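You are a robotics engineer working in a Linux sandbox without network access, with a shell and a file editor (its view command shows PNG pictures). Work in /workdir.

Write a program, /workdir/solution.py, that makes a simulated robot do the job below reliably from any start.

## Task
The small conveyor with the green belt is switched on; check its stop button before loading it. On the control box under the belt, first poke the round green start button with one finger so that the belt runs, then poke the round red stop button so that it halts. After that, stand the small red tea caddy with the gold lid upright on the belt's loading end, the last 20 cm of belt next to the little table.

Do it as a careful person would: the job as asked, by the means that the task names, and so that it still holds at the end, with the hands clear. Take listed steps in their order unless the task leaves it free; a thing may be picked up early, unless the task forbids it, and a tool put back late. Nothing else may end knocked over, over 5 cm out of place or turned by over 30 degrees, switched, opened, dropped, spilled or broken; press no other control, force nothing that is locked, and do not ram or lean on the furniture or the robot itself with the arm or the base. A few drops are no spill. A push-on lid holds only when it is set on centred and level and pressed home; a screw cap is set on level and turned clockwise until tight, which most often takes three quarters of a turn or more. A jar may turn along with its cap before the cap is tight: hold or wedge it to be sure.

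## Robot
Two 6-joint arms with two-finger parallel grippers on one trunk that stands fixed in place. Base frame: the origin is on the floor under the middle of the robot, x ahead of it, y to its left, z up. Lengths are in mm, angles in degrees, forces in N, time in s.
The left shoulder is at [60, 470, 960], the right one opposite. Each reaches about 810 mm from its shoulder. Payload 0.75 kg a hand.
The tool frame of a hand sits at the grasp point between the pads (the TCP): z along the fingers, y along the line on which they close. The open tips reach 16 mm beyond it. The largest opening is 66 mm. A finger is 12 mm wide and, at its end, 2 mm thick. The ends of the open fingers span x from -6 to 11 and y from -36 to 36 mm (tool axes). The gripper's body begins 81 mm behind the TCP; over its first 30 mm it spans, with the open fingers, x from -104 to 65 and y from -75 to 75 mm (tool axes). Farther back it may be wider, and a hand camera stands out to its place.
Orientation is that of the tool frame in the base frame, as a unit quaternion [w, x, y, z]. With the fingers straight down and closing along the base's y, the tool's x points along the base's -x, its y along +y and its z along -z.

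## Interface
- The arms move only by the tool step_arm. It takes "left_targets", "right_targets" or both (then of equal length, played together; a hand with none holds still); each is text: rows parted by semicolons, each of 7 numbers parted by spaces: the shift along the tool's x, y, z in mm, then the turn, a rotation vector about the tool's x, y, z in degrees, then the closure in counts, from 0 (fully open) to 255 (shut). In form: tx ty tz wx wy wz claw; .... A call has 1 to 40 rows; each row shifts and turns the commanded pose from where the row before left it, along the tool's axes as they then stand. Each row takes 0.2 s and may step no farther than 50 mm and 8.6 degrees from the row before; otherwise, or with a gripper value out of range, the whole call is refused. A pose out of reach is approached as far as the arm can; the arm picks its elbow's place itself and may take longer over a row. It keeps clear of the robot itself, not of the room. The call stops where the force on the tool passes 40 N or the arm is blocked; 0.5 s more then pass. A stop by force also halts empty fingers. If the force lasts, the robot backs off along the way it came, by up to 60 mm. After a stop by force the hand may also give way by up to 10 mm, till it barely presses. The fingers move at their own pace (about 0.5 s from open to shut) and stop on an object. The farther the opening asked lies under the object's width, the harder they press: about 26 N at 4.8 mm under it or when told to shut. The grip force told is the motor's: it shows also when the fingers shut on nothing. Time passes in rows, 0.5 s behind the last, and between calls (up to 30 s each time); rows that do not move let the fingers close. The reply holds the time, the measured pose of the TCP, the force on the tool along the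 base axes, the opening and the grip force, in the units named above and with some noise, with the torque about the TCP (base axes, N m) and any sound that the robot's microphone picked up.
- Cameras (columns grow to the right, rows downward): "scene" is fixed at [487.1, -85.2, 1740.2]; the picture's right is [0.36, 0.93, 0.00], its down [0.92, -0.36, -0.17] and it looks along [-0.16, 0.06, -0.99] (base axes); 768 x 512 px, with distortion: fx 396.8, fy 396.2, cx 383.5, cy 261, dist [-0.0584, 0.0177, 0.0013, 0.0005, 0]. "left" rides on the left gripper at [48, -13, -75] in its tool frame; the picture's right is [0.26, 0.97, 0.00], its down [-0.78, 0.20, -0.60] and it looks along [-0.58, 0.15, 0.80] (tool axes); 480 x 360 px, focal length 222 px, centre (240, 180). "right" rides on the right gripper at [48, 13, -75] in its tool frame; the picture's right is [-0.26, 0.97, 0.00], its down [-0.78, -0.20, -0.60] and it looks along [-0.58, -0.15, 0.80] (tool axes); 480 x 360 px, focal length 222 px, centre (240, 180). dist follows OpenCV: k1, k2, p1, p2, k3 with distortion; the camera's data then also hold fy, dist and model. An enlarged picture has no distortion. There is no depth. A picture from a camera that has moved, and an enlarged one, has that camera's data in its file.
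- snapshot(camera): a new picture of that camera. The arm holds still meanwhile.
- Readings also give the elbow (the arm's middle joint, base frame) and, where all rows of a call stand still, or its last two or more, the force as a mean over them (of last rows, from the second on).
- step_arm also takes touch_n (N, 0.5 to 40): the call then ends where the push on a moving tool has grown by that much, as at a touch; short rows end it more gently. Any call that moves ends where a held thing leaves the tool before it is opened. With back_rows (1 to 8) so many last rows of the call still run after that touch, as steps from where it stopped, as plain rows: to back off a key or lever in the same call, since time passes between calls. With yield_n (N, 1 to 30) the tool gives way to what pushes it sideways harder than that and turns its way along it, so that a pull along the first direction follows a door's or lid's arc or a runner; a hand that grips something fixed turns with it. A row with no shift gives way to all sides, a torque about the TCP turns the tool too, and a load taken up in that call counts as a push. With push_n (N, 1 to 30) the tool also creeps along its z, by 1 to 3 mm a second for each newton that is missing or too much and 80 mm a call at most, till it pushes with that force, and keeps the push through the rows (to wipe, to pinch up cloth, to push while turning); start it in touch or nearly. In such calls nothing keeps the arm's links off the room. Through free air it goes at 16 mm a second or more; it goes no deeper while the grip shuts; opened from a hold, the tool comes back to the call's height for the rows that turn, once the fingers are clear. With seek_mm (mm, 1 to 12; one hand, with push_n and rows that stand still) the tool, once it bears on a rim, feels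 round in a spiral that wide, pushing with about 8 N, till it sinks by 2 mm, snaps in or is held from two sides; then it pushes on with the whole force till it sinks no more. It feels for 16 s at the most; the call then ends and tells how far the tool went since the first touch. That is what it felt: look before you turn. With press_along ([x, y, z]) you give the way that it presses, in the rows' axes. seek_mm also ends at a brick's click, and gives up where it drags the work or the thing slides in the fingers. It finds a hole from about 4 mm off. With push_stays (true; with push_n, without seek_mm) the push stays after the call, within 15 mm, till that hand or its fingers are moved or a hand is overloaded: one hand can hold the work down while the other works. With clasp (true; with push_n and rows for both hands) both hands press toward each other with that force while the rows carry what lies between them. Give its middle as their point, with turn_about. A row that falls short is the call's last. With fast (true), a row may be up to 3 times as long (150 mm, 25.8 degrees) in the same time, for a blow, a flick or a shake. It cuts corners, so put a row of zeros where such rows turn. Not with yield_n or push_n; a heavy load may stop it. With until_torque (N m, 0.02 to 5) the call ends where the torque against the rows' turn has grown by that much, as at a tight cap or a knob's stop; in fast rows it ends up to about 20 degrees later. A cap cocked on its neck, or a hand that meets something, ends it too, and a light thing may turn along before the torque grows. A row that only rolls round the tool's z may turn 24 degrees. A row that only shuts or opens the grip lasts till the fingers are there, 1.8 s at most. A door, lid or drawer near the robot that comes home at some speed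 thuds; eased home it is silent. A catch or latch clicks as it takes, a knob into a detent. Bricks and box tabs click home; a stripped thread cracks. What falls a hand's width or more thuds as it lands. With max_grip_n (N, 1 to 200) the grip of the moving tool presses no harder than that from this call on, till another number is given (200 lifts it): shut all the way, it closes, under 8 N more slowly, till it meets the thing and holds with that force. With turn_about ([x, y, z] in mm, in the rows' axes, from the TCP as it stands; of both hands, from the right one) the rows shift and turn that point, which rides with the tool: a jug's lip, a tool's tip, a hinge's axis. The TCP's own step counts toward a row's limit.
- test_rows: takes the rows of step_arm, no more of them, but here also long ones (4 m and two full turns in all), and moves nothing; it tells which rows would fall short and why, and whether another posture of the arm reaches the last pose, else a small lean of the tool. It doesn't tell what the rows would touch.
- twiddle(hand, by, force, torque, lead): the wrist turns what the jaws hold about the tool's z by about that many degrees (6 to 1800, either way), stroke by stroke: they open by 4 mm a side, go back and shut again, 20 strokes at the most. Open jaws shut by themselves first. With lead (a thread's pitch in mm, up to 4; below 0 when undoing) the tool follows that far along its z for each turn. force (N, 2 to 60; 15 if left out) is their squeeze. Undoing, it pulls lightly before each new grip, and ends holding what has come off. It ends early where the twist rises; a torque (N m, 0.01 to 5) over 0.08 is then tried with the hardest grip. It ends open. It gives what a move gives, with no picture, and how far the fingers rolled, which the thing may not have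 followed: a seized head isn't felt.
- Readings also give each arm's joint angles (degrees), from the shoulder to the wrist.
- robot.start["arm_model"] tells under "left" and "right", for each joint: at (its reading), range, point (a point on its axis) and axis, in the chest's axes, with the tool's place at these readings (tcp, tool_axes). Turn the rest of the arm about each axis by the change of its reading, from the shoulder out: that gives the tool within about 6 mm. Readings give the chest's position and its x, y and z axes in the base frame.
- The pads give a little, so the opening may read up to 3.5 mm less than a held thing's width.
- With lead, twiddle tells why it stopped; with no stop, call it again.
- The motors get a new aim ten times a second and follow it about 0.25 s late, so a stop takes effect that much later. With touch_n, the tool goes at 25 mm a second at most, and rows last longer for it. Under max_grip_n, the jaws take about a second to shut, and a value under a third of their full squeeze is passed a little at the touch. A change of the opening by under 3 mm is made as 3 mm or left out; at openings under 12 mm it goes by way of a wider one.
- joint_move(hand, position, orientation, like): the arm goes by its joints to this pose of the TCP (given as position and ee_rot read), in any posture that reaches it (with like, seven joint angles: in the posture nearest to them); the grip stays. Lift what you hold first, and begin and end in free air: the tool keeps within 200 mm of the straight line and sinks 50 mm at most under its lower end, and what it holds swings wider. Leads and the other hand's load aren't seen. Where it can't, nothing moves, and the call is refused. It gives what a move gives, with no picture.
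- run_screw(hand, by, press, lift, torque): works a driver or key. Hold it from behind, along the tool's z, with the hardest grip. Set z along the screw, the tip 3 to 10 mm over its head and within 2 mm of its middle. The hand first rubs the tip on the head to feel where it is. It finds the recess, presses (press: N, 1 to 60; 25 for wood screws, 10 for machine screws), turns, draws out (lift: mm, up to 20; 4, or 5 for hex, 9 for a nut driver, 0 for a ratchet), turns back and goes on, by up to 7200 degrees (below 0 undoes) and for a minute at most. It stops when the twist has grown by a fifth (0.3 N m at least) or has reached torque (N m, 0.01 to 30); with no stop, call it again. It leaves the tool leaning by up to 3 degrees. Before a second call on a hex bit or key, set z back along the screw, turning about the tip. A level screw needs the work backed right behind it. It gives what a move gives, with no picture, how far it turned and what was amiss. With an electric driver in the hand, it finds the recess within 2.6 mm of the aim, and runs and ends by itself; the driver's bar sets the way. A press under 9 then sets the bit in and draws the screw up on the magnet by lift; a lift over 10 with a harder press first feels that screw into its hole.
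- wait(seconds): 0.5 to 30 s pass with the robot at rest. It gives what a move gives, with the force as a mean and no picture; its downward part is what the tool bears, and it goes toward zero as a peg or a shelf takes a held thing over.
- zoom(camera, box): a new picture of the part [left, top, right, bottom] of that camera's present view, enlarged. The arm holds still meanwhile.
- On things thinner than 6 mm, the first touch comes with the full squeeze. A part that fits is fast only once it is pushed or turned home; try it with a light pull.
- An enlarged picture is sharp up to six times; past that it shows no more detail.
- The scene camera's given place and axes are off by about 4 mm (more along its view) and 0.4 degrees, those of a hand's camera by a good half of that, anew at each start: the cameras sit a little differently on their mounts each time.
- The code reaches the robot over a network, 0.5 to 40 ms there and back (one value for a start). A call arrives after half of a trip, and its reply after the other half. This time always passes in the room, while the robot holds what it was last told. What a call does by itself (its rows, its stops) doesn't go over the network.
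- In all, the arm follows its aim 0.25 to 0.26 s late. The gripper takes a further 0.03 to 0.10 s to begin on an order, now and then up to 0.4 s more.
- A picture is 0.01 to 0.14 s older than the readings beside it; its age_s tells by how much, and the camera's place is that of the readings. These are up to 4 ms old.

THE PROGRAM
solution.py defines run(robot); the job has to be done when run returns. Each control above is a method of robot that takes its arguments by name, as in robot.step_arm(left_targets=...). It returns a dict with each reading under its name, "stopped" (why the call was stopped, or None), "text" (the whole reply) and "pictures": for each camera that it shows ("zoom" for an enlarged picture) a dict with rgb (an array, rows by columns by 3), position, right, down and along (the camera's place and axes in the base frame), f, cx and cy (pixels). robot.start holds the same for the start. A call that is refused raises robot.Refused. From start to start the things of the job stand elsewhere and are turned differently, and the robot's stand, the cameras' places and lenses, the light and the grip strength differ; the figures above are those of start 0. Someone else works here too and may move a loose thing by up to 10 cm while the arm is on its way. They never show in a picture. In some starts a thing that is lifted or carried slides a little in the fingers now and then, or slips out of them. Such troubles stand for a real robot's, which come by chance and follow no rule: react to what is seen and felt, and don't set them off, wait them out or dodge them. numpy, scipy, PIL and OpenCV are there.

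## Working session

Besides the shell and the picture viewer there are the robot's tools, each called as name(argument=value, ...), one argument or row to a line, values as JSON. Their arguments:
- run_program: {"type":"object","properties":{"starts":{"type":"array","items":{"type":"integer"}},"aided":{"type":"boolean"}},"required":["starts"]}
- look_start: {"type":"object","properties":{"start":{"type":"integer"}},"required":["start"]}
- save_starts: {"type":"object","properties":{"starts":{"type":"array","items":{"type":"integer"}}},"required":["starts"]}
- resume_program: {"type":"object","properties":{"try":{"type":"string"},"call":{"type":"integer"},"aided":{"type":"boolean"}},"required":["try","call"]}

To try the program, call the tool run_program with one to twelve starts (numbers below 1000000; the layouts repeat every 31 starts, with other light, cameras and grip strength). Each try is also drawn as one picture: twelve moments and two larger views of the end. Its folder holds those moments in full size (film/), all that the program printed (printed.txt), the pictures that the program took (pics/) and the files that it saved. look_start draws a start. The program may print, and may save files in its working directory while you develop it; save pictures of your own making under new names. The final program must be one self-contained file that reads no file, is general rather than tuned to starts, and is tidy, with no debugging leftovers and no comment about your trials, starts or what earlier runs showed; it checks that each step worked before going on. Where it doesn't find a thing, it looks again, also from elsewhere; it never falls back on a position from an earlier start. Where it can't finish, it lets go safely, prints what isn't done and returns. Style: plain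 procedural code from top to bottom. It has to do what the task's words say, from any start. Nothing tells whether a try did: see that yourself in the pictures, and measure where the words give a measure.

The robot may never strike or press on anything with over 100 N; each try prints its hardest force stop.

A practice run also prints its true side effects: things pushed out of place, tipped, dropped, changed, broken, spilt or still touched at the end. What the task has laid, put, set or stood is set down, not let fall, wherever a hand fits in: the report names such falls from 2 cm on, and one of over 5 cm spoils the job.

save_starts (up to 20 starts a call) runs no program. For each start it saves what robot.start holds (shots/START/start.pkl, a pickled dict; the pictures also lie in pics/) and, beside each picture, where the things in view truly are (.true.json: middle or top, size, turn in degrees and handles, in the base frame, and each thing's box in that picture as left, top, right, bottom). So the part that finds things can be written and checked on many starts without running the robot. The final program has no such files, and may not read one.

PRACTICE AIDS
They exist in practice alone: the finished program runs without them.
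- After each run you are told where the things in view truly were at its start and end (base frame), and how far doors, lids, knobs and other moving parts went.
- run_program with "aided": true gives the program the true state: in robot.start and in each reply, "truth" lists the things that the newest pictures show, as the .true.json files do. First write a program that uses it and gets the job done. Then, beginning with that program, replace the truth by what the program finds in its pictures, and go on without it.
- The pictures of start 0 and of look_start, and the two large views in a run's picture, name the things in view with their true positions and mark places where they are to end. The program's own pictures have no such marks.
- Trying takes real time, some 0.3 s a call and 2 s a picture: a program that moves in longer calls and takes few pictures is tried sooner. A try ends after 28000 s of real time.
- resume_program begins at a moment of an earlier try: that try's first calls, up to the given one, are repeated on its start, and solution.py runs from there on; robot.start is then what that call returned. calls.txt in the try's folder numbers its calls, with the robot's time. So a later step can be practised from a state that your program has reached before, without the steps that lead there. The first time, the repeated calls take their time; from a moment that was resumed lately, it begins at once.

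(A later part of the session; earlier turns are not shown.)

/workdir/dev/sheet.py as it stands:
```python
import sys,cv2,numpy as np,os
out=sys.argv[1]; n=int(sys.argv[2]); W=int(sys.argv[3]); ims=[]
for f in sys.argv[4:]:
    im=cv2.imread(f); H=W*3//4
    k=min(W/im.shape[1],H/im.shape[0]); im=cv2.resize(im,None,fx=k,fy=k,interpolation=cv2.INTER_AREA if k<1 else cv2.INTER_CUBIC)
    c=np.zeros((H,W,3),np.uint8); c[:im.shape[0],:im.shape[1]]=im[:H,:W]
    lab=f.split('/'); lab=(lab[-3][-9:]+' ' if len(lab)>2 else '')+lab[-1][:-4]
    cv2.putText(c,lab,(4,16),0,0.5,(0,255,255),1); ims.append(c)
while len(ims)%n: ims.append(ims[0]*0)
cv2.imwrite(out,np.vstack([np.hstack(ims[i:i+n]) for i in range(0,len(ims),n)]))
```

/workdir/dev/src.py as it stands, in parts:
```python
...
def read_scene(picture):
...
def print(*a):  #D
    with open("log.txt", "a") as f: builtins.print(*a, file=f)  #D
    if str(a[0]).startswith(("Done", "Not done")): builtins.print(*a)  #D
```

run_program(
  starts=[370,371,372,373,374,375,376,377,378,379,380,381],
)

```text
start 370: the program ran to its end; ended at 177 s after 190 calls; force stops 0; side effects: none; picture: runs/027_start370/film.png
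truly, at the start (base frame, mm): date coder start button middle [418.0, -200.0, 708.0], slid to -0.0 (shut 0.0, open 5.0); date coder stop button middle [418.0, -250.0, 708.0], slid to -0.0 (shut 0.0, open 5.0); small tea caddy middle [439.0, 344.0, 818.0], turned 141.0 degrees; date coder infeed top [620.0, -170.0, 800.0], turned -90.0 degrees; date coder power switch middle [413.0, -130.0, 700.0], turned to 90.0 degrees (shut 0.0, open 90.0); packed tea box middle [680.0, 160.0, 830.0], turned -177.0 degrees; packed tea box middle [680.0, 275.0, 830.0], turned -180.0 degrees
truly, at the end (base frame, mm): date coder start button middle [418.0, -200.0, 708.0], slid to -0.0 (shut 0.0, open 5.0); date coder stop button middle [418.0, -250.0, 708.0], slid to -0.0 (shut 0.0, open 5.0); small tea caddy middle [638.0, -140.0, 818.0], turned 88.0 degrees; date coder infeed top [620.0, -170.0, 800.0], turned -90.0 degrees; small tea caddy middle [440.0, 460.0, 818.0], turned 90.0 degrees; packed tea box middle [680.0, 505.0, 830.0], turned 177.0 degrees
truly, parts that move: date coder start button slides from 0 (shut) to 5 (open) mm: -0 at the start, -0 to 5 on the way, -0 at the end; date coder stop button slides from 0 (shut) to 5 (open) mm: -0 at the start, -0 to 5 on the way, -0 at the end; date coder power switch turns from 0 (shut) to 90 (open) degrees: 90 at the start, 90 to 90 on the way, 90 at the end
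Done: the belt ran and stopped, and the red caddy stands on its loading end.

start 371: the program ran to its end; ended at 101 s after 107 calls; force stops 0; side effects: none; picture: runs/027_start371/film.png
truly, at the start (base frame, mm): date coder start button middle [418.0, -200.0, 708.0], slid to -0.0 (shut 0.0, open 5.0); date coder stop button middle [418.0, -250.0, 708.0], slid to -0.0 (shut 0.0, open 5.0); small tea caddy middle [412.0, 119.0, 818.0], turned 102.0 degrees; date coder infeed top [620.0, -170.0, 800.0], turned -90.0 degrees; small tea caddy middle [440.0, 229.0, 818.0], turned 90.0 degrees; ink cartridge middle [430.0, -710.0, 832.0], turned -90.0 degrees; date coder power switch middle [413.0, -130.0, 700.0], turned to 90.0 degrees (shut 0.0, open 90.0)
truly, at the end (base frame, mm): date coder start button middle [418.0, -200.0, 708.0], slid to -0.0 (shut 0.0, open 5.0); date coder stop button middle [418.0, -250.0, 708.0], slid to -0.0 (shut 0.0, open 5.0); small tea caddy middle [638.0, -147.0, 818.0], turned 74.0 degrees; date coder infeed top [620.0, -170.0, 800.0], turned -90.0 degrees; ink cartridge middle [430.0, -710.0, 832.0], turned -90.0 degrees; small tea caddy middle [440.0, 229.0, 818.0], turned 90.0 degrees; packed tea box middle [680.0, 505.0, 830.0], turned 177.0 degrees
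truly, parts that move: date coder start button slides from 0 (shut) to 5 (open) mm: -0 at the start, -0 to 5 on the way, -0 at the end; date coder stop button slides from 0 (shut) to 5 (open) mm: -0 at the start, -0 to 5 on the way, -0 at the end; date coder power switch turns from 0 (shut) to 90 (open) degrees: 90 at the start, 90 to 90 on the way, 90 at the end
Done: the belt ran and stopped, and the red caddy stands on its loading end.

start 372: the program ran to its end; ended at 139 s after 152 calls; force stops 0; side effects: none; picture: runs/027_start372/film.png
truly, at the start (base frame, mm): date coder start button middle [418.0, -150.0, 708.0], slid to -0.0 (shut 0.0, open 5.0); date coder stop button middle [418.0, -200.0, 708.0], slid to -0.0 (shut 0.0, open 5.0); small tea caddy middle [381.0, 247.0, 818.0], turned 142.0 degrees; date coder infeed top [620.0, -120.0, 800.0], turned -90.0 degrees; date coder power switch middle [413.0, -80.0, 700.0], turned to 90.0 degrees (shut 0.0, open 90.0); ink cartridge middle [430.0, -660.0, 832.0], turned -90.0 degrees
truly, at the end (base frame, mm): date coder start button middle [418.0, -150.0, 708.0], slid to -0.0 (shut 0.0, open 5.0); date coder stop button middle [418.0, -200.0, 708.0], slid to -0.0 (shut 0.0, open 5.0); small tea caddy middle [640.0, -86.0, 818.0], turned 112.0 degrees; date coder infeed top [620.0, -120.0, 800.0], turned -90.0 degrees; small tea caddy middle [440.0, 457.0, 818.0], turned 90.0 degrees; ink cartridge middle [430.0, -660.0, 832.0], turned -90.0 degrees; packed tea box middle [680.0, 555.0, 830.0], turned 177.0 degrees; packed tea box middle [680.0, 440.0, 830.0], turned -177.0 degrees
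truly, parts that move: date coder start button slides from 0 (shut) to 5 (open) mm: -0 at the start, -0 to 5 on the way, -0 at the end; date coder stop button slides from 0 (shut) to 5 (open) mm: -0 at the start, -0 to 5 on the way, -0 at the end; date coder power switch turns from 0 (shut) to 90 (open) degrees: 90 at the start, 90 to 90 on the way, 90 at the end
Done: the belt ran and stopped, and the red caddy stands on its loading end.

start 373: the program ran to its end; ended at 147 s after 148 calls; force stops 0; side effects: none; picture: runs/027_start373/film.png
truly, at the start (base frame, mm): date coder start button middle [418.0, -150.0, 708.0], slid to -0.0 (shut 0.0, open 5.0); date coder stop button middle [418.0, -200.0, 708.0], slid to -0.0 (shut 0.0, open 5.0); small tea caddy middle [343.0, 179.0, 818.0], turned -6.0 degrees; date coder infeed top [620.0, -120.0, 800.0], turned -90.0 degrees; date coder power switch middle [413.0, -80.0, 700.0], turned to 90.0 degrees (shut 0.0, open 90.0); small tea caddy middle [347.0, 350.0, 818.0], turned 90.0 degrees; ink cartridge middle [430.0, -660.0, 832.0], turned -90.0 degrees; packed tea box middle [680.0, 210.0, 830.0], turned -177.0 degrees
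truly, at the end (base frame, mm): date coder start button middle [418.0, -150.0, 708.0], slid to -0.0 (shut 0.0, open 5.0); date coder stop button middle [418.0, -200.0, 708.0], slid to -0.0 (shut 0.0, open 5.0); small tea caddy middle [629.0, -93.0, 818.0], turned -39.0 degrees; date coder infeed top [620.0, -120.0, 800.0], turned -90.0 degrees; small tea caddy middle [347.0, 350.0, 818.0], turned 90.0 degrees; ink cartridge middle [430.0, -660.0, 832.0], turned -90.0 degrees
truly, parts that move: date coder start button slides from 0 (shut) to 5 (open) mm: -0 at the start, -0 to 5 on the way, -0 at the end; date coder stop button slides from 0 (shut) to 5 (open) mm: -0 at the start, -0 to 5 on the way, -0 at the end; date coder power switch turns from 0 (shut) to 90 (open) degrees: 90 at the start, 90 to 90 on the way, 90 at the end
Done: the belt ran and stopped, and the red caddy stands on its loading end.

start 374: the program ran to its end; ended at 152 s after 154 calls; force stops 0; side effects: none; picture: runs/027_start374/film.png
truly, at the start (base frame, mm): date coder start button middle [418.0, -200.0, 708.0], slid to -0.0 (shut 0.0, open 5.0); date coder stop button middle [418.0, -250.0, 708.0], slid to -0.0 (shut 0.0, open 5.0); small tea caddy middle [396.0, 119.0, 818.0], turned -82.0 degrees; date coder infeed top [620.0, -170.0, 800.0], turned -90.0 degrees; date coder power switch middle [413.0, -130.0, 700.0], turned to 90.0 degrees (shut 0.0, open 90.0); small tea caddy middle [545.0, 300.0, 818.0], turned 90.0 degrees; packed tea box middle [680.0, 160.0, 830.0], turned -177.0 degrees; ink cartridge middle [430.0, -710.0, 832.0], turned -90.0 degrees; packed tea box middle [680.0, 275.0, 830.0], turned -180.0 degrees
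truly, at the end (base frame, mm): date coder start button middle [418.0, -200.0, 708.0], slid to -0.0 (shut 0.0, open 5.0); date coder stop button middle [418.0, -250.0, 708.0], slid to -0.0 (shut 0.0, open 5.0); small tea caddy middle [629.0, -137.0, 818.0], turned -109.0 degrees; date coder infeed top [620.0, -170.0, 800.0], turned -90.0 degrees; ink cartridge middle [430.0, -710.0, 832.0], turned -90.0 degrees; small tea caddy middle [545.0, 300.0, 818.0], turned 90.0 degrees
truly, parts that move: date coder start button slides from 0 (shut) to 5 (open) mm: -0 at the start, -0 to 5 on the way, -0 at the end; date coder stop button slides from 0 (shut) to 5 (open) mm: -0 at the start, -0 to 5 on the way, -0 at the end; date coder power switch turns from 0 (shut) to 90 (open) degrees: 90 at the start, 90 to 90 on the way, 90 at the end
Done: the belt ran and stopped, and the red caddy stands on its loading end.

start 375: the program ran to its end; ended at 134 s after 138 calls; force stops 0; side effects: none; picture: runs/027_start375/film.png
truly, at the start (base frame, mm): date coder start button middle [419.0, -200.0, 708.0], slid to -0.0 (shut 0.0, open 5.0); date coder stop button middle [419.0, -250.0, 708.0], slid to -0.0 (shut 0.0, open 5.0); small tea caddy middle [563.0, 253.0, 818.0], turned -50.0 degrees; date coder infeed top [620.0, -170.0, 800.0], turned -90.0 degrees; date coder power switch middle [413.0, -130.0, 700.0], turned to 90.0 degrees (shut 0.0, open 90.0); packed tea box middle [680.0, 160.0, 830.0], turned -177.0 degrees; small tea caddy middle [440.0, 395.0, 818.0], turned 90.0 degrees; packed tea box middle [680.0, 275.0, 830.0], turned -180.0 degrees
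truly, at the end (base frame, mm): date coder start button middle [419.0, -200.0, 708.0], slid to -0.0 (shut 0.0, open 5.0); date coder stop button middle [419.0, -250.0, 708.0], slid to -0.0 (shut 0.0, open 5.0); small tea caddy middle [632.0, -139.0, 818.0], turned -96.0 degrees; date coder infeed top [620.0, -170.0, 800.0], turned -90.0 degrees; small tea caddy middle [440.0, 395.0, 818.0], turned 90.0 degrees; ink cartridge middle [430.0, -710.0, 832.0], turned -90.0 degrees
truly, parts that move: date coder start button slides from 0 (shut) to 5 (open) mm: -0 at the start, -0 to 5 on the way, -0 at the end; date coder stop button slides from 0 (shut) to 5 (open) mm: -0 at the start, -0 to 5 on the way, -0 at the end; date coder power switch turns from 0 (shut) to 90 (open) degrees: 90 at the start, 90 to 90 on the way, 90 at the end
Done: the belt ran and stopped, and the red caddy stands on its loading end.

start 376: the program ran to its end; ended at 140 s after 143 calls; force stops 0; side effects: none; picture: runs/027_start376/film.png
truly, at the start (base frame, mm): date coder start button middle [418.0, -200.0, 708.0], slid to -0.0 (shut 0.0, open 5.0); date coder stop button middle [418.0, -250.0, 708.0], slid to -0.0 (shut 0.0, open 5.0); small tea caddy middle [418.0, 198.0, 818.0], turned -126.0 degrees; date coder infeed top [620.0, -170.0, 800.0], turned -90.0 degrees; date coder power switch middle [413.0, -130.0, 700.0], turned to 90.0 degrees (shut 0.0, open 90.0); small tea caddy middle [387.0, 300.0, 818.0], turned 90.0 degrees; ink cartridge middle [430.0, -710.0, 832.0], turned -90.0 degrees; packed tea box middle [680.0, 160.0, 830.0], turned -177.0 degrees
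truly, at the end (base frame, mm): date coder start button middle [418.0, -200.0, 708.0], slid to -0.0 (shut 0.0, open 5.0); date coder stop button middle [418.0, -250.0, 708.0], slid to -0.0 (shut 0.0, open 5.0); small tea caddy middle [634.0, -148.0, 818.0], turned -166.0 degrees; date coder infeed top [620.0, -170.0, 800.0], turned -90.0 degrees; ink cartridge middle [430.0, -710.0, 832.0], turned -90.0 degrees; small tea caddy middle [387.0, 300.0, 818.0], turned 90.0 degrees; packed tea box middle [680.0, 505.0, 830.0], turned 177.0 degrees
truly, parts that move: date coder start button slides from 0 (shut) to 5 (open) mm: -0 at the start, -0 to 5 on the way, -0 at the end; date coder stop button slides from 0 (shut) to 5 (open) mm: -0 at the start, -0 to 5 on the way, -0 at the end; date coder power switch turns from 0 (shut) to 90 (open) degrees: 90 at the start, 90 to 90 on the way, 90 at the end
Done: the belt ran and stopped, and the red caddy stands on its loading end.

start 377: the program ran to its end; ended at 139 s after 140 calls; force stops 0; side effects: none; picture: runs/027_start377/film.png
truly, at the start (base frame, mm): date coder start button middle [468.0, -150.0, 708.0], slid to -0.0 (shut 0.0, open 5.0); date coder stop button middle [468.0, -200.0, 708.0], slid to -0.0 (shut 0.0, open 5.0); small tea caddy middle [508.0, 221.0, 818.0], turned -73.0 degrees; date coder infeed top [670.0, -120.0, 800.0], turned -90.0 degrees; date coder power switch middle [463.0, -80.0, 700.0], turned to 90.0 degrees (shut 0.0, open 90.0); ink cartridge middle [480.0, -660.0, 832.0], turned -90.0 degrees; packed tea box middle [730.0, 210.0, 830.0], turned -177.0 degrees
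truly, at the end (base frame, mm): date coder start button middle [468.0, -150.0, 708.0], slid to -0.0 (shut 0.0, open 5.0); date coder stop button middle [468.0, -200.0, 708.0], slid to -0.0 (shut 0.0, open 5.0); small tea caddy middle [635.0, -86.0, 818.0], turned -116.0 degrees; date coder infeed top [670.0, -120.0, 800.0], turned -90.0 degrees; ink cartridge middle [480.0, -660.0, 832.0], turned -90.0 degrees
truly, parts that move: date coder start button slides from 0 (shut) to 5 (open) mm: -0 at the start, -0 to 5 on the way, -0 at the end; date coder stop button slides from 0 (shut) to 5 (open) mm: -0 at the start, -0 to 5 on the way, -0 at the end; date coder power switch turns from 0 (shut) to 90 (open) degrees: 90 at the start, 90 to 90 on the way, 90 at the end
Done: the belt ran and stopped, and the red caddy stands on its loading end.

start 378: the program ran to its end; ended at 104 s after 108 calls; force stops 0; side effects: none; picture: runs/027_start378/film.png
truly, at the start (base frame, mm): date coder start button middle [418.0, -200.0, 708.0], slid to -0.0 (shut 0.0, open 5.0); date coder stop button middle [418.0, -250.0, 708.0], slid to -0.0 (shut 0.0, open 5.0); small tea caddy middle [389.0, 99.0, 818.0], turned 130.0 degrees; date coder infeed top [620.0, -170.0, 800.0], turned -90.0 degrees; date coder power switch middle [413.0, -130.0, 700.0], turned to 90.0 degrees (shut 0.0, open 90.0); packed tea box middle [680.0, 160.0, 830.0], turned -177.0 degrees; small tea caddy middle [551.0, 300.0, 818.0], turned 90.0 degrees; ink cartridge middle [430.0, -710.0, 832.0], turned -90.0 degrees
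truly, at the end (base frame, mm): date coder start button middle [418.0, -200.0, 708.0], slid to -0.0 (shut 0.0, open 5.0); date coder stop button middle [418.0, -250.0, 708.0], slid to -0.0 (shut 0.0, open 5.0); small tea caddy middle [632.0, -143.0, 818.0], turned 101.0 degrees; date coder infeed top [620.0, -170.0, 800.0], turned -90.0 degrees; ink cartridge middle [430.0, -710.0, 832.0], turned -90.0 degrees; small tea caddy middle [551.0, 300.0, 818.0], turned 90.0 degrees; packed tea box middle [680.0, 505.0, 830.0], turned 177.0 degrees
truly, parts that move: date coder start button slides from 0 (shut) to 5 (open) mm: -0 at the start, -0 to 5 on the way, -0 at the end; date coder stop button slides from 0 (shut) to 5 (open) mm: -0 at the start, -0 to 5 on the way, -0 at the end; date coder power switch turns from 0 (shut) to 90 (open) degrees: 90 at the start, 90 to 90 on the way, 90 at the end
Done: the belt ran and stopped, and the red caddy stands on its loading end.

start 379: the program ran to its end; ended at 144 s after 156 calls; force stops 0; side effects: none; picture: runs/027_start379/film.png
truly, at the start (base frame, mm): date coder start button middle [418.0, -200.0, 708.0], slid to -0.0 (shut 0.0, open 5.0); date coder stop button middle [418.0, -250.0, 708.0], slid to -0.0 (shut 0.0, open 5.0); small tea caddy middle [565.0, 171.0, 818.0], turned -114.0 degrees; date coder infeed top [620.0, -170.0, 800.0], turned -90.0 degrees; date coder power switch middle [413.0, -130.0, 700.0], turned to 90.0 degrees (shut 0.0, open 90.0); ink cartridge middle [430.0, -710.0, 832.0], turned -90.0 degrees; small tea caddy middle [491.0, 300.0, 818.0], turned 90.0 degrees
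truly, at the end (base frame, mm): date coder start button middle [418.0, -200.0, 708.0], slid to -0.0 (shut 0.0, open 5.0); date coder stop button middle [418.0, -250.0, 708.0], slid to -0.0 (shut 0.0, open 5.0); small tea caddy middle [630.0, -140.0, 818.0], turned -151.0 degrees; date coder infeed top [620.0, -170.0, 800.0], turned -90.0 degrees; ink cartridge middle [430.0, -710.0, 832.0], turned -90.0 degrees; small tea caddy middle [491.0, 300.0, 818.0], turned 90.0 degrees; packed tea box middle [680.0, 505.0, 830.0], turned 177.0 degrees
truly, parts that move: date coder start button slides from 0 (shut) to 5 (open) mm: -0 at the start, -0 to 5 on the way, -0 at the end; date coder stop button slides from 0 (shut) to 5 (open) mm: -0 at the start, -0 to 5 on the way, -0 at the end; date coder power switch turns from 0 (shut) to 90 (open) degrees: 90 at the start, 90 to 90 on the way, 90 at the end
Done: the belt ran and stopped, and the red caddy stands on its loading end.

start 380: the program ran to its end; ended at 192 s after 196 calls; force stops 0; side effects: none; picture: runs/027_start380/film.png
truly, at the start (base frame, mm): date coder start button middle [418.0, -200.0, 708.0], slid to -0.0 (shut 0.0, open 5.0); date coder stop button middle [418.0, -250.0, 708.0], slid to -0.0 (shut 0.0, open 5.0); small tea caddy middle [563.0, 248.0, 818.0], turned 24.0 degrees; date coder infeed top [620.0, -170.0, 800.0], turned -90.0 degrees; date coder power switch middle [413.0, -130.0, 700.0], turned to 90.0 degrees (shut 0.0, open 90.0); packed tea box middle [680.0, 160.0, 830.0], turned -177.0 degrees; ink cartridge middle [430.0, -710.0, 832.0], turned -90.0 degrees; small tea caddy middle [440.0, 424.0, 818.0], turned 90.0 degrees; packed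 tea box middle [680.0, 275.0, 830.0], turned -180.0 degrees
truly, at the end (base frame, mm): date coder start button middle [418.0, -200.0, 708.0], slid to -0.0 (shut 0.0, open 5.0); date coder stop button middle [418.0, -250.0, 708.0], slid to -0.0 (shut 0.0, open 5.0); small tea caddy middle [640.0, -147.0, 818.0], turned -18.0 degrees; date coder infeed top [620.0, -170.0, 800.0], turned -90.0 degrees; small tea caddy middle [440.0, 424.0, 818.0], turned 90.0 degrees; ink cartridge middle [430.0, -710.0, 832.0], turned -90.0 degrees; packed tea box middle [680.0, 505.0, 830.0], turned 177.0 degrees
truly, parts that move: date coder start button slides from 0 (shut) to 5 (open) mm: -0 at the start, -0 to 5 on the way, -0 at the end; date coder stop button slides from 0 (shut) to 5 (open) mm: -0 at the start, -0 to 5 on the way, -0 at the end; date coder power switch turns from 0 (shut) to 90 (open) degrees: 90 at the start, 90 to 90 on the way, 90 at the end
Done: the belt ran and stopped, and the red caddy stands on its loading end.

start 381: the program ran to its end; ended at 135 s after 142 calls; force stops 0; side effects: none; picture: runs/027_start381/film.png
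truly, at the start (base frame, mm): date coder start button middle [419.0, -200.0, 708.0], slid to -0.0 (shut 0.0, open 5.0); date coder stop button middle [419.0, -250.0, 708.0], slid to -0.0 (shut 0.0, open 5.0); small tea caddy middle [478.0, 355.0, 818.0], turned -129.0 degrees; date coder infeed top [620.0, -170.0, 800.0], turned -90.0 degrees; date coder power switch middle [413.0, -130.0, 700.0], turned to 90.0 degrees (shut 0.0, open 90.0); packed tea box middle [680.0, 160.0, 830.0], turned -177.0 degrees; packed tea box middle [680.0, 275.0, 830.0], turned -180.0 degrees; small tea caddy middle [440.0, 448.0, 818.0], turned 90.0 degrees
truly, at the end (base frame, mm): date coder start button middle [419.0, -200.0, 708.0], slid to -0.0 (shut 0.0, open 5.0); date coder stop button middle [419.0, -250.0, 708.0], slid to -0.0 (shut 0.0, open 5.0); small tea caddy middle [636.0, -147.0, 818.0], turned 178.0 degrees; date coder infeed top [620.0, -170.0, 800.0], turned -90.0 degrees; small tea caddy middle [440.0, 448.0, 818.0], turned 90.0 degrees; ink cartridge middle [430.0, -710.0, 832.0], turned -90.0 degrees; packed tea box middle [680.0, 505.0, 830.0], turned 177.0 degrees
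truly, parts that move: date coder start button slides from 0 (shut) to 5 (open) mm: -0 at the start, -0 to 5 on the way, -0 at the end; date coder stop button slides from 0 (shut) to 5 (open) mm: -0 at the start, -0 to 5 on the way, -0 at the end; date coder power switch turns from 0 (shut) to 90 (open) degrees: 90 at the start, 90 to 90 on the way, 90 at the end
Done: the belt ran and stopped, and the red caddy stands on its loading end.
```

```bash
cd /workdir && cat > dev/rounds.py <<'E'
import sys,glob,json,numpy as np,importlib.util
sys.path.insert(0,'/workdir/dev'); import lib
spec=importlib.util.spec_from_file_location('S','/workdir/dev/src.py'); S=importlib.util.module_from_spec(spec); spec.loader.exec_module(S); S.VERBOSE=False
for d in sorted(glob.glob(f'/workdir/runs/{sys.argv[1]}_start*')):
    fs=sorted(glob.glob(d+'/pics/*.png')); line=[]; prev=None; seq=[]
    for f in fs:
        n,cam=f.split('/')[-1][:-4].split('_'); seq.append((int(n),cam,f))
    scenes=[(n,f) for n,c,f in seq if c=='scene' and n>0]
    for i,(n,f) in enumerate(scenes):
        sc=S.read_scene(lib.pic(f)); nxt=scenes[i+1][0] if i+1<len(scenes) else 9999
        hands=[(m,c) for m,c,_ in seq if n<m<nxt and c in('left','right')]
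        lids=' '.join('(%d,%d)'%tuple(l[:2]) for l in sorted(sc['lids'],key=lambda l:l[1])) if sc else '?'
        line.append(f"{lids} {hands[0][1][0].upper()+str(len(hands))+'+'+str(nxt-hands[-1][0]) if hands else ''}")
    print(d[-3:],' | '.join(line))
E
python3 dev/rounds.py 027
```

```text
370 (443,349) (445,465) R8+4 | (443,349) (445,465) L7+23 | (444,95) (445,465) R2+6 | (417,165) (445,465) L7+21 | (441,92) (445,465) R7+26 | (641,-134) (445,465) 
371 (406,116) (434,227) R10+3 | (406,116) (434,227) R7+27 | (631,-148) (434,227) 
372 (380,243) (437,454) R8+4 | (379,243) (437,454) L3+4 | (335,191) (437,454) L7+20 | (381,126) (437,454) R7+29 | (639,-87) (438,454) 
373 (339,177) R8+4 | (339,177) R3+6 | (412,162) L7+24 | (378,130) R7+26 | (626,-97) 
374 (392,110) R8+4 | (392,110) R2+6 | (420,194) L7+22 | (464,81) R7+25 | (621,-142) 
375 (566,248) (443,389) R8+4 | (567,248) (443,389) L7+26 | (464,78) (443,389) R7+27 | (639,-143) (443,389) 
376 (420,203) (390,305) R8+3 | (420,203) (389,306) L7+21 | (446,92) (390,305) R7+27 | (635,-141) (390,305) 
377 (517,216) R8+4 | (517,216) L7+25 | (404,128) R7+31 | (645,-90) 
378 (390,95) R8+4 | (390,95) R7+29 | (628,-143) 
379 (565,166) (492,294) R9+3 | (565,166) (492,294) L9+26 | (466,77) (492,294) R7+27 | (630,-142) (492,294) 
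380 (556,238) (435,410) R8+4 | (556,238) (435,410) L3+5 | (486,297) (435,410) L7+21 | (464,76) (435,410) R7+24 | (467,79) (435,410) R7+28 | (634,-150) (435,410) 
381 (468,351) (431,443) R8+4 | (468,351) (431,443) L7+22 | (465,83) (431,443) R7+27 | (627,-145) (431,443) 
```

View /workdir/runs/027_start380/film.png

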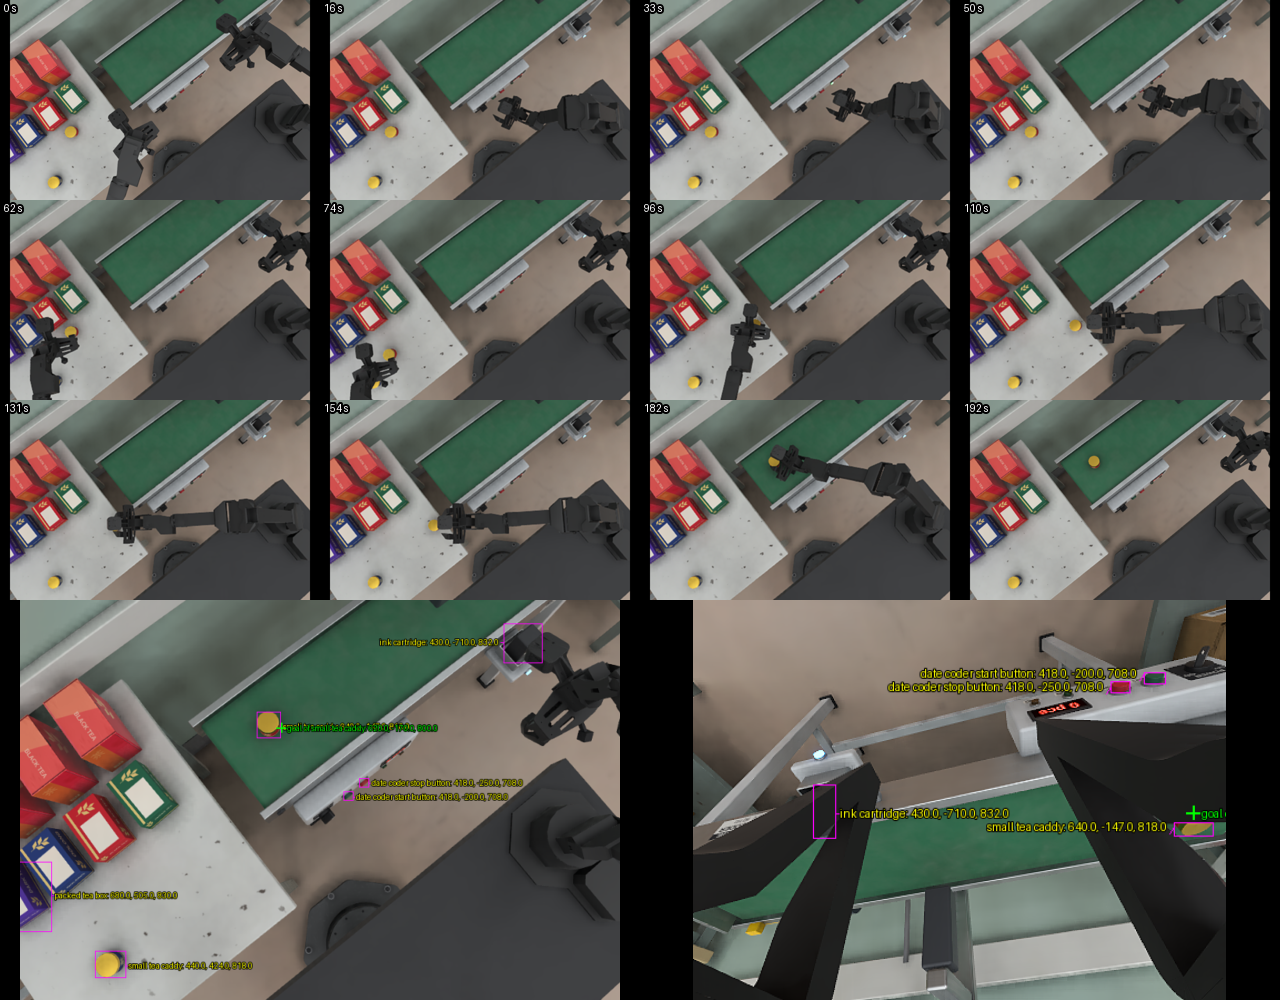

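```bash
cd /workdir && P=runs/027_start380/pics && ls $P/*.png | sed 's/.*\///' | tr '\n' ' ' && F=$(ls $P/*_right.png | tail -10 | head -3) && G=$(ls $P/*_right.png | tail -3) && python3 dev/sheet.py /tmp/s.png 3 400 $F $G
```

```text
000_left.png 000_right.png 000_scene.png 003_scene.png 006_right.png 009_right.png 011_right.png 013_right.png 034_right.png 037_right.png 040_right.png 061_right.png 065_scene.png 066_zoom.png 067_zoom.png 070_left.png 073_left.png 075_left.png 080_scene.png 081_zoom.png 082_zoom.png 085_left.png 087_left.png 090_left.png 092_left.png 094_left.png 100_left.png 103_left.png 124_scene.png 125_zoom.png 126_zoom.png 129_right.png 132_right.png 134_right.png 136_right.png 138_right.png 144_right.png 147_right.png 171_scene.png 172_zoom.png 173_zoom.png 176_right.png 178_right.png 180_right.png 183_right.png 185_right.png 190_right.png 193_right.png 221_scene.png 222_zoom.png 223_zoom.png 
```

View /tmp/s.png

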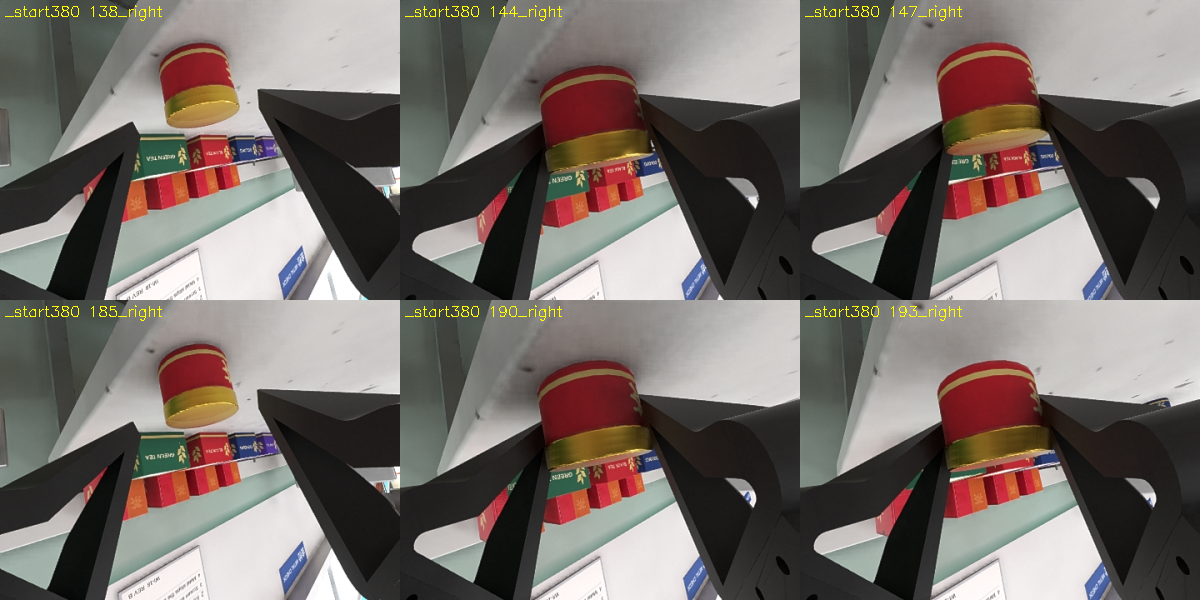

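run_program(
  starts=[382,383,384,385,386,387,388,389,390],
)

```text
start 382: the program ran to its end; ended at 96 s after 97 calls; force stops 0; side effects: none; picture: runs/028_start382/film.png
truly, at the start (base frame, mm): date coder start button middle [418.0, -200.0, 708.0], slid to -0.0 (shut 0.0, open 5.0); date coder stop button middle [418.0, -250.0, 708.0], slid to -0.0 (shut 0.0, open 5.0); small tea caddy middle [394.0, 112.0, 818.0], turned 173.0 degrees; date coder infeed top [620.0, -170.0, 800.0], turned -90.0 degrees; date coder power switch middle [413.0, -130.0, 700.0], turned to 90.0 degrees (shut 0.0, open 90.0); small tea caddy middle [344.0, 300.0, 818.0], turned 90.0 degrees; ink cartridge middle [430.0, -710.0, 832.0], turned -90.0 degrees; packed tea box middle [680.0, 160.0, 830.0], turned -177.0 degrees
truly, at the end (base frame, mm): date coder start button middle [418.0, -200.0, 708.0], slid to -0.0 (shut 0.0, open 5.0); date coder stop button middle [418.0, -250.0, 708.0], slid to -0.0 (shut 0.0, open 5.0); small tea caddy middle [633.0, -139.0, 818.0], turned 140.0 degrees; date coder infeed top [620.0, -170.0, 800.0], turned -90.0 degrees; small tea caddy middle [344.0, 300.0, 818.0], turned 90.0 degrees; ink cartridge middle [430.0, -710.0, 832.0], turned -90.0 degrees; packed tea box middle [680.0, 505.0, 830.0], turned 177.0 degrees
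truly, parts that move: date coder start button slides from 0 (shut) to 5 (open) mm: -0 at the start, -0 to 5 on the way, -0 at the end; date coder stop button slides from 0 (shut) to 5 (open) mm: -0 at the start, -0 to 5 on the way, -0 at the end; date coder power switch turns from 0 (shut) to 90 (open) degrees: 90 at the start, 90 to 90 on the way, 90 at the end
Done: the belt ran and stopped, and the red caddy stands on its loading end.

start 383: the program ran to its end; ended at 131 s after 140 calls; force stops 0; side effects: none; picture: runs/028_start383/film.png
truly, at the start (base frame, mm): date coder start button middle [469.0, -150.0, 708.0], slid to -0.0 (shut 0.0, open 5.0); date coder stop button middle [469.0, -200.0, 708.0], slid to -0.0 (shut 0.0, open 5.0); small tea caddy middle [390.0, 246.0, 818.0], turned 69.0 degrees; date coder infeed top [670.0, -120.0, 800.0], turned -90.0 degrees; date coder power switch middle [463.0, -80.0, 700.0], turned to 90.0 degrees (shut 0.0, open 90.0); small tea caddy middle [490.0, 407.0, 818.0], turned 90.0 degrees; packed tea box middle [730.0, 210.0, 830.0], turned -177.0 degrees
truly, at the end (base frame, mm): date coder start button middle [469.0, -150.0, 708.0], slid to -0.0 (shut 0.0, open 5.0); date coder stop button middle [469.0, -200.0, 708.0], slid to -0.0 (shut 0.0, open 5.0); small tea caddy middle [638.0, -88.0, 818.0], turned 30.0 degrees; date coder infeed top [670.0, -120.0, 800.0], turned -90.0 degrees; small tea caddy middle [490.0, 407.0, 818.0], turned 90.0 degrees; ink cartridge middle [480.0, -660.0, 832.0], turned -90.0 degrees
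truly, parts that move: date coder start button slides from 0 (shut) to 5 (open) mm: -0 at the start, -0 to 5 on the way, -0 at the end; date coder stop button slides from 0 (shut) to 5 (open) mm: -0 at the start, -0 to 5 on the way, -0 at the end; date coder power switch turns from 0 (shut) to 90 (open) degrees: 90 at the start, 90 to 90 on the way, 90 at the end
Done: the belt ran and stopped, and the red caddy stands on its loading end.

start 384: the program ran to its end; ended at 138 s after 140 calls; force stops 0; side effects: none; picture: runs/028_start384/film.png
truly, at the start (base frame, mm): date coder start button middle [418.0, -100.0, 708.0], slid to -0.0 (shut 0.0, open 5.0); date coder stop button middle [418.0, -150.0, 708.0], slid to -0.0 (shut 0.0, open 5.0); small tea caddy middle [470.0, 209.0, 818.0], turned -85.0 degrees; date coder infeed top [620.0, -70.0, 800.0], turned -90.0 degrees; small tea caddy middle [359.0, 400.0, 818.0], turned 90.0 degrees; date coder power switch middle [413.0, -30.0, 700.0], turned to 90.0 degrees (shut 0.0, open 90.0); packed tea box middle [680.0, 260.0, 830.0], turned -177.0 degrees
truly, at the end (base frame, mm): date coder start button middle [418.0, -100.0, 708.0], slid to -0.0 (shut 0.0, open 5.0); date coder stop button middle [418.0, -150.0, 708.0], slid to -0.0 (shut 0.0, open 5.0); small tea caddy middle [629.0, -37.0, 818.0], turned -132.0 degrees; date coder infeed top [620.0, -70.0, 800.0], turned -90.0 degrees; small tea caddy middle [359.0, 400.0, 818.0], turned 90.0 degrees; ink cartridge middle [430.0, -610.0, 832.0], turned -90.0 degrees
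truly, parts that move: date coder start button slides from 0 (shut) to 5 (open) mm: -0 at the start, -0 to 5 on the way, -0 at the end; date coder stop button slides from 0 (shut) to 5 (open) mm: -0 at the start, -0 to 5 on the way, -0 at the end; date coder power switch turns from 0 (shut) to 90 (open) degrees: 90 at the start, 90 to 90 on the way, 90 at the end
Done: the belt ran and stopped, and the red caddy stands on its loading end.

start 385: the program ran to its end; ended at 140 s after 145 calls; force stops 0; side effects: none; picture: runs/028_start385/film.png
truly, at the start (base frame, mm): date coder start button middle [418.0, -200.0, 708.0], slid to -0.0 (shut 0.0, open 5.0); date coder stop button middle [418.0, -250.0, 708.0], slid to -0.0 (shut 0.0, open 5.0); small tea caddy middle [534.0, 100.0, 818.0], turned 51.0 degrees; date coder infeed top [620.0, -170.0, 800.0], turned -90.0 degrees; date coder power switch middle [413.0, -130.0, 700.0], turned to 90.0 degrees (shut 0.0, open 90.0); small tea caddy middle [440.0, 247.0, 818.0], turned 90.0 degrees; packed tea box middle [680.0, 160.0, 830.0], turned -177.0 degrees
truly, at the end (base frame, mm): date coder start button middle [418.0, -200.0, 708.0], slid to -0.0 (shut 0.0, open 5.0); date coder stop button middle [418.0, -250.0, 708.0], slid to -0.0 (shut 0.0, open 5.0); small tea caddy middle [635.0, -143.0, 818.0], turned 19.0 degrees; date coder infeed top [620.0, -170.0, 800.0], turned -90.0 degrees; ink cartridge middle [430.0, -710.0, 832.0], turned -90.0 degrees; small tea caddy middle [440.0, 247.0, 818.0], turned 90.0 degrees
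truly, parts that move: date coder start button slides from 0 (shut) to 5 (open) mm: -0 at the start, -0 to 5 on the way, -0 at the end; date coder stop button slides from 0 (shut) to 5 (open) mm: -0 at the start, -0 to 5 on the way, -0 at the end; date coder power switch turns from 0 (shut) to 90 (open) degrees: 90 at the start, 90 to 90 on the way, 90 at the end
Done: the belt ran and stopped, and the red caddy stands on its loading end.

start 386: the program ran to its end; ended at 138 s after 140 calls; force stops 0; side effects: none; picture: runs/028_start386/film.png
truly, at the start (base frame, mm): date coder start button middle [418.0, -200.0, 708.0], slid to -0.0 (shut 0.0, open 5.0); date coder stop button middle [418.0, -250.0, 708.0], slid to -0.0 (shut 0.0, open 5.0); small tea caddy middle [428.0, 264.0, 818.0], turned -35.0 degrees; date coder infeed top [620.0, -170.0, 800.0], turned -90.0 degrees; date coder power switch middle [413.0, -130.0, 700.0], turned to 90.0 degrees (shut 0.0, open 90.0); ink cartridge middle [430.0, -710.0, 832.0], turned -90.0 degrees
truly, at the end (base frame, mm): date coder start button middle [418.0, -200.0, 708.0], slid to -0.0 (shut 0.0, open 5.0); date coder stop button middle [418.0, -250.0, 708.0], slid to -0.0 (shut 0.0, open 5.0); small tea caddy middle [638.0, -143.0, 818.0], turned -73.0 degrees; date coder infeed top [620.0, -170.0, 800.0], turned -90.0 degrees; small tea caddy middle [440.0, 388.0, 818.0], turned 90.0 degrees; ink cartridge middle [430.0, -710.0, 832.0], turned -90.0 degrees; packed tea box middle [680.0, 505.0, 830.0], turned 177.0 degrees
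truly, parts that move: date coder start button slides from 0 (shut) to 5 (open) mm: -0 at the start, -0 to 5 on the way, -0 at the end; date coder stop button slides from 0 (shut) to 5 (open) mm: -0 at the start, -0 to 5 on the way, -0 at the end; date coder power switch turns from 0 (shut) to 90 (open) degrees: 90 at the start, 90 to 90 on the way, 90 at the end
Done: the belt ran and stopped, and the red caddy stands on its loading end.

start 387: the program ran to its end; ended at 189 s after 190 calls; force stops 0; side effects: none; picture: runs/028_start387/film.png
truly, at the start (base frame, mm): date coder start button middle [468.0, -150.0, 708.0], slid to -0.0 (shut 0.0, open 5.0); date coder stop button middle [468.0, -200.0, 708.0], slid to -0.0 (shut 0.0, open 5.0); small tea caddy middle [374.0, 173.0, 818.0], turned -86.0 degrees; date coder infeed top [670.0, -120.0, 800.0], turned -90.0 degrees; date coder power switch middle [463.0, -80.0, 700.0], turned to 90.0 degrees (shut 0.0, open 90.0); small tea caddy middle [490.0, 385.0, 818.0], turned 90.0 degrees; packed tea box middle [730.0, 210.0, 830.0], turned -177.0 degrees
truly, at the end (base frame, mm): date coder start button middle [468.0, -150.0, 708.0], slid to -0.0 (shut 0.0, open 5.0); date coder stop button middle [468.0, -200.0, 708.0], slid to -0.0 (shut 0.0, open 5.0); small tea caddy middle [646.0, -98.0, 818.0], turned -122.0 degrees; date coder infeed top [670.0, -120.0, 800.0], turned -90.0 degrees; ink cartridge middle [480.0, -660.0, 832.0], turned -90.0 degrees
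truly, parts that move: date coder start button slides from 0 (shut) to 5 (open) mm: -0 at the start, -0 to 5 on the way, -0 at the end; date coder stop button slides from 0 (shut) to 5 (open) mm: -0 at the start, -0 to 5 on the way, -0 at the end; date coder power switch turns from 0 (shut) to 90 (open) degrees: 90 at the start, 90 to 90 on the way, 90 at the end
Done: the belt ran and stopped, and the red caddy stands on its loading end.

start 388: the program ran to its end; ended at 186 s after 195 calls; force stops 0; side effects: none; picture: runs/028_start388/film.png
truly, at the start (base frame, mm): date coder start button middle [468.0, -150.0, 708.0], slid to -0.0 (shut 0.0, open 5.0); date coder stop button middle [468.0, -200.0, 708.0], slid to -0.0 (shut 0.0, open 5.0); small tea caddy middle [381.0, 222.0, 818.0], turned 16.0 degrees; date coder infeed top [670.0, -120.0, 800.0], turned -90.0 degrees; date coder power switch middle [463.0, -80.0, 700.0], turned to 90.0 degrees (shut 0.0, open 90.0); ink cartridge middle [480.0, -660.0, 832.0], turned -90.0 degrees; small tea caddy middle [490.0, 399.0, 818.0], turned 90.0 degrees; packed tea box middle [730.0, 210.0, 830.0], turned -177.0 degrees
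truly, at the end (base frame, mm): date coder start button middle [468.0, -150.0, 708.0], slid to -0.0 (shut 0.0, open 5.0); date coder stop button middle [468.0, -200.0, 708.0], slid to -0.0 (shut 0.0, open 5.0); small tea caddy middle [643.0, -93.0, 818.0], turned -27.0 degrees; date coder infeed top [670.0, -120.0, 800.0], turned -90.0 degrees; ink cartridge middle [480.0, -660.0, 832.0], turned -90.0 degrees; small tea caddy middle [490.0, 399.0, 818.0], turned 90.0 degrees
truly, parts that move: date coder start button slides from 0 (shut) to 5 (open) mm: -0 at the start, -0 to 5 on the way, -0 at the end; date coder stop button slides from 0 (shut) to 5 (open) mm: -0 at the start, -0 to 5 on the way, -0 at the end; date coder power switch turns from 0 (shut) to 90 (open) degrees: 90 at the start, 90 to 90 on the way, 90 at the end
Done: the belt ran and stopped, and the red caddy stands on its loading end.

start 389: the program ran to its end; ended at 167 s after 177 calls; force stops 0; side effects: none; picture: runs/028_start389/film.png
truly, at the start (base frame, mm): date coder start button middle [468.0, -150.0, 708.0], slid to -0.0 (shut 0.0, open 5.0); date coder stop button middle [468.0, -200.0, 708.0], slid to -0.0 (shut 0.0, open 5.0); small tea caddy middle [566.0, 399.0, 818.0], turned -82.0 degrees; date coder infeed top [670.0, -120.0, 800.0], turned -90.0 degrees; date coder power switch middle [463.0, -80.0, 700.0], turned to 90.0 degrees (shut 0.0, open 90.0); ink cartridge middle [480.0, -660.0, 832.0], turned -90.0 degrees
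truly, at the end (base frame, mm): date coder start button middle [468.0, -150.0, 708.0], slid to -0.0 (shut 0.0, open 5.0); date coder stop button middle [468.0, -200.0, 708.0], slid to -0.0 (shut 0.0, open 5.0); small tea caddy middle [635.0, -88.0, 818.0], turned -170.0 degrees; date coder infeed top [670.0, -120.0, 800.0], turned -90.0 degrees; small tea caddy middle [490.0, 523.0, 818.0], turned 90.0 degrees; ink cartridge middle [480.0, -660.0, 832.0], turned -90.0 degrees
truly, parts that move: date coder start button slides from 0 (shut) to 5 (open) mm: -0 at the start, -0 to 5 on the way, -0 at the end; date coder stop button slides from 0 (shut) to 5 (open) mm: -0 at the start, -0 to 5 on the way, -0 at the end; date coder power switch turns from 0 (shut) to 90 (open) degrees: 90 at the start, 90 to 90 on the way, 90 at the end
Done: the belt ran and stopped, and the red caddy stands on its loading end.

start 390: the program ran to its end; ended at 143 s after 155 calls; force stops 0; side effects: none; picture: runs/028_start390/film.png
truly, at the start (base frame, mm): date coder start button middle [419.0, -200.0, 708.0], slid to -0.0 (shut 0.0, open 5.0); date coder stop button middle [419.0, -250.0, 708.0], slid to -0.0 (shut 0.0, open 5.0); small tea caddy middle [445.0, 227.0, 818.0], turned 3.0 degrees; date coder infeed top [620.0, -170.0, 800.0], turned -90.0 degrees; date coder power switch middle [413.0, -130.0, 700.0], turned to 90.0 degrees (shut 0.0, open 90.0); small tea caddy middle [511.0, 300.0, 818.0], turned 90.0 degrees
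truly, at the end (base frame, mm): date coder start button middle [419.0, -200.0, 708.0], slid to -0.0 (shut 0.0, open 5.0); date coder stop button middle [419.0, -250.0, 708.0], slid to -0.0 (shut 0.0, open 5.0); small tea caddy middle [636.0, -146.0, 818.0], turned -41.0 degrees; date coder infeed top [620.0, -170.0, 800.0], turned -90.0 degrees; ink cartridge middle [430.0, -710.0, 832.0], turned -90.0 degrees; small tea caddy middle [511.0, 300.0, 818.0], turned 90.0 degrees; packed tea box middle [680.0, 505.0, 830.0], turned 177.0 degrees
truly, parts that move: date coder start button slides from 0 (shut) to 5 (open) mm: -0 at the start, -0 to 5 on the way, -0 at the end; date coder stop button slides from 0 (shut) to 5 (open) mm: -0 at the start, -0 to 5 on the way, -0 at the end; date coder power switch turns from 0 (shut) to 90 (open) degrees: 90 at the start, 90 to 90 on the way, 90 at the end
Done: the belt ran and stopped, and the red caddy stands on its loading end.
```

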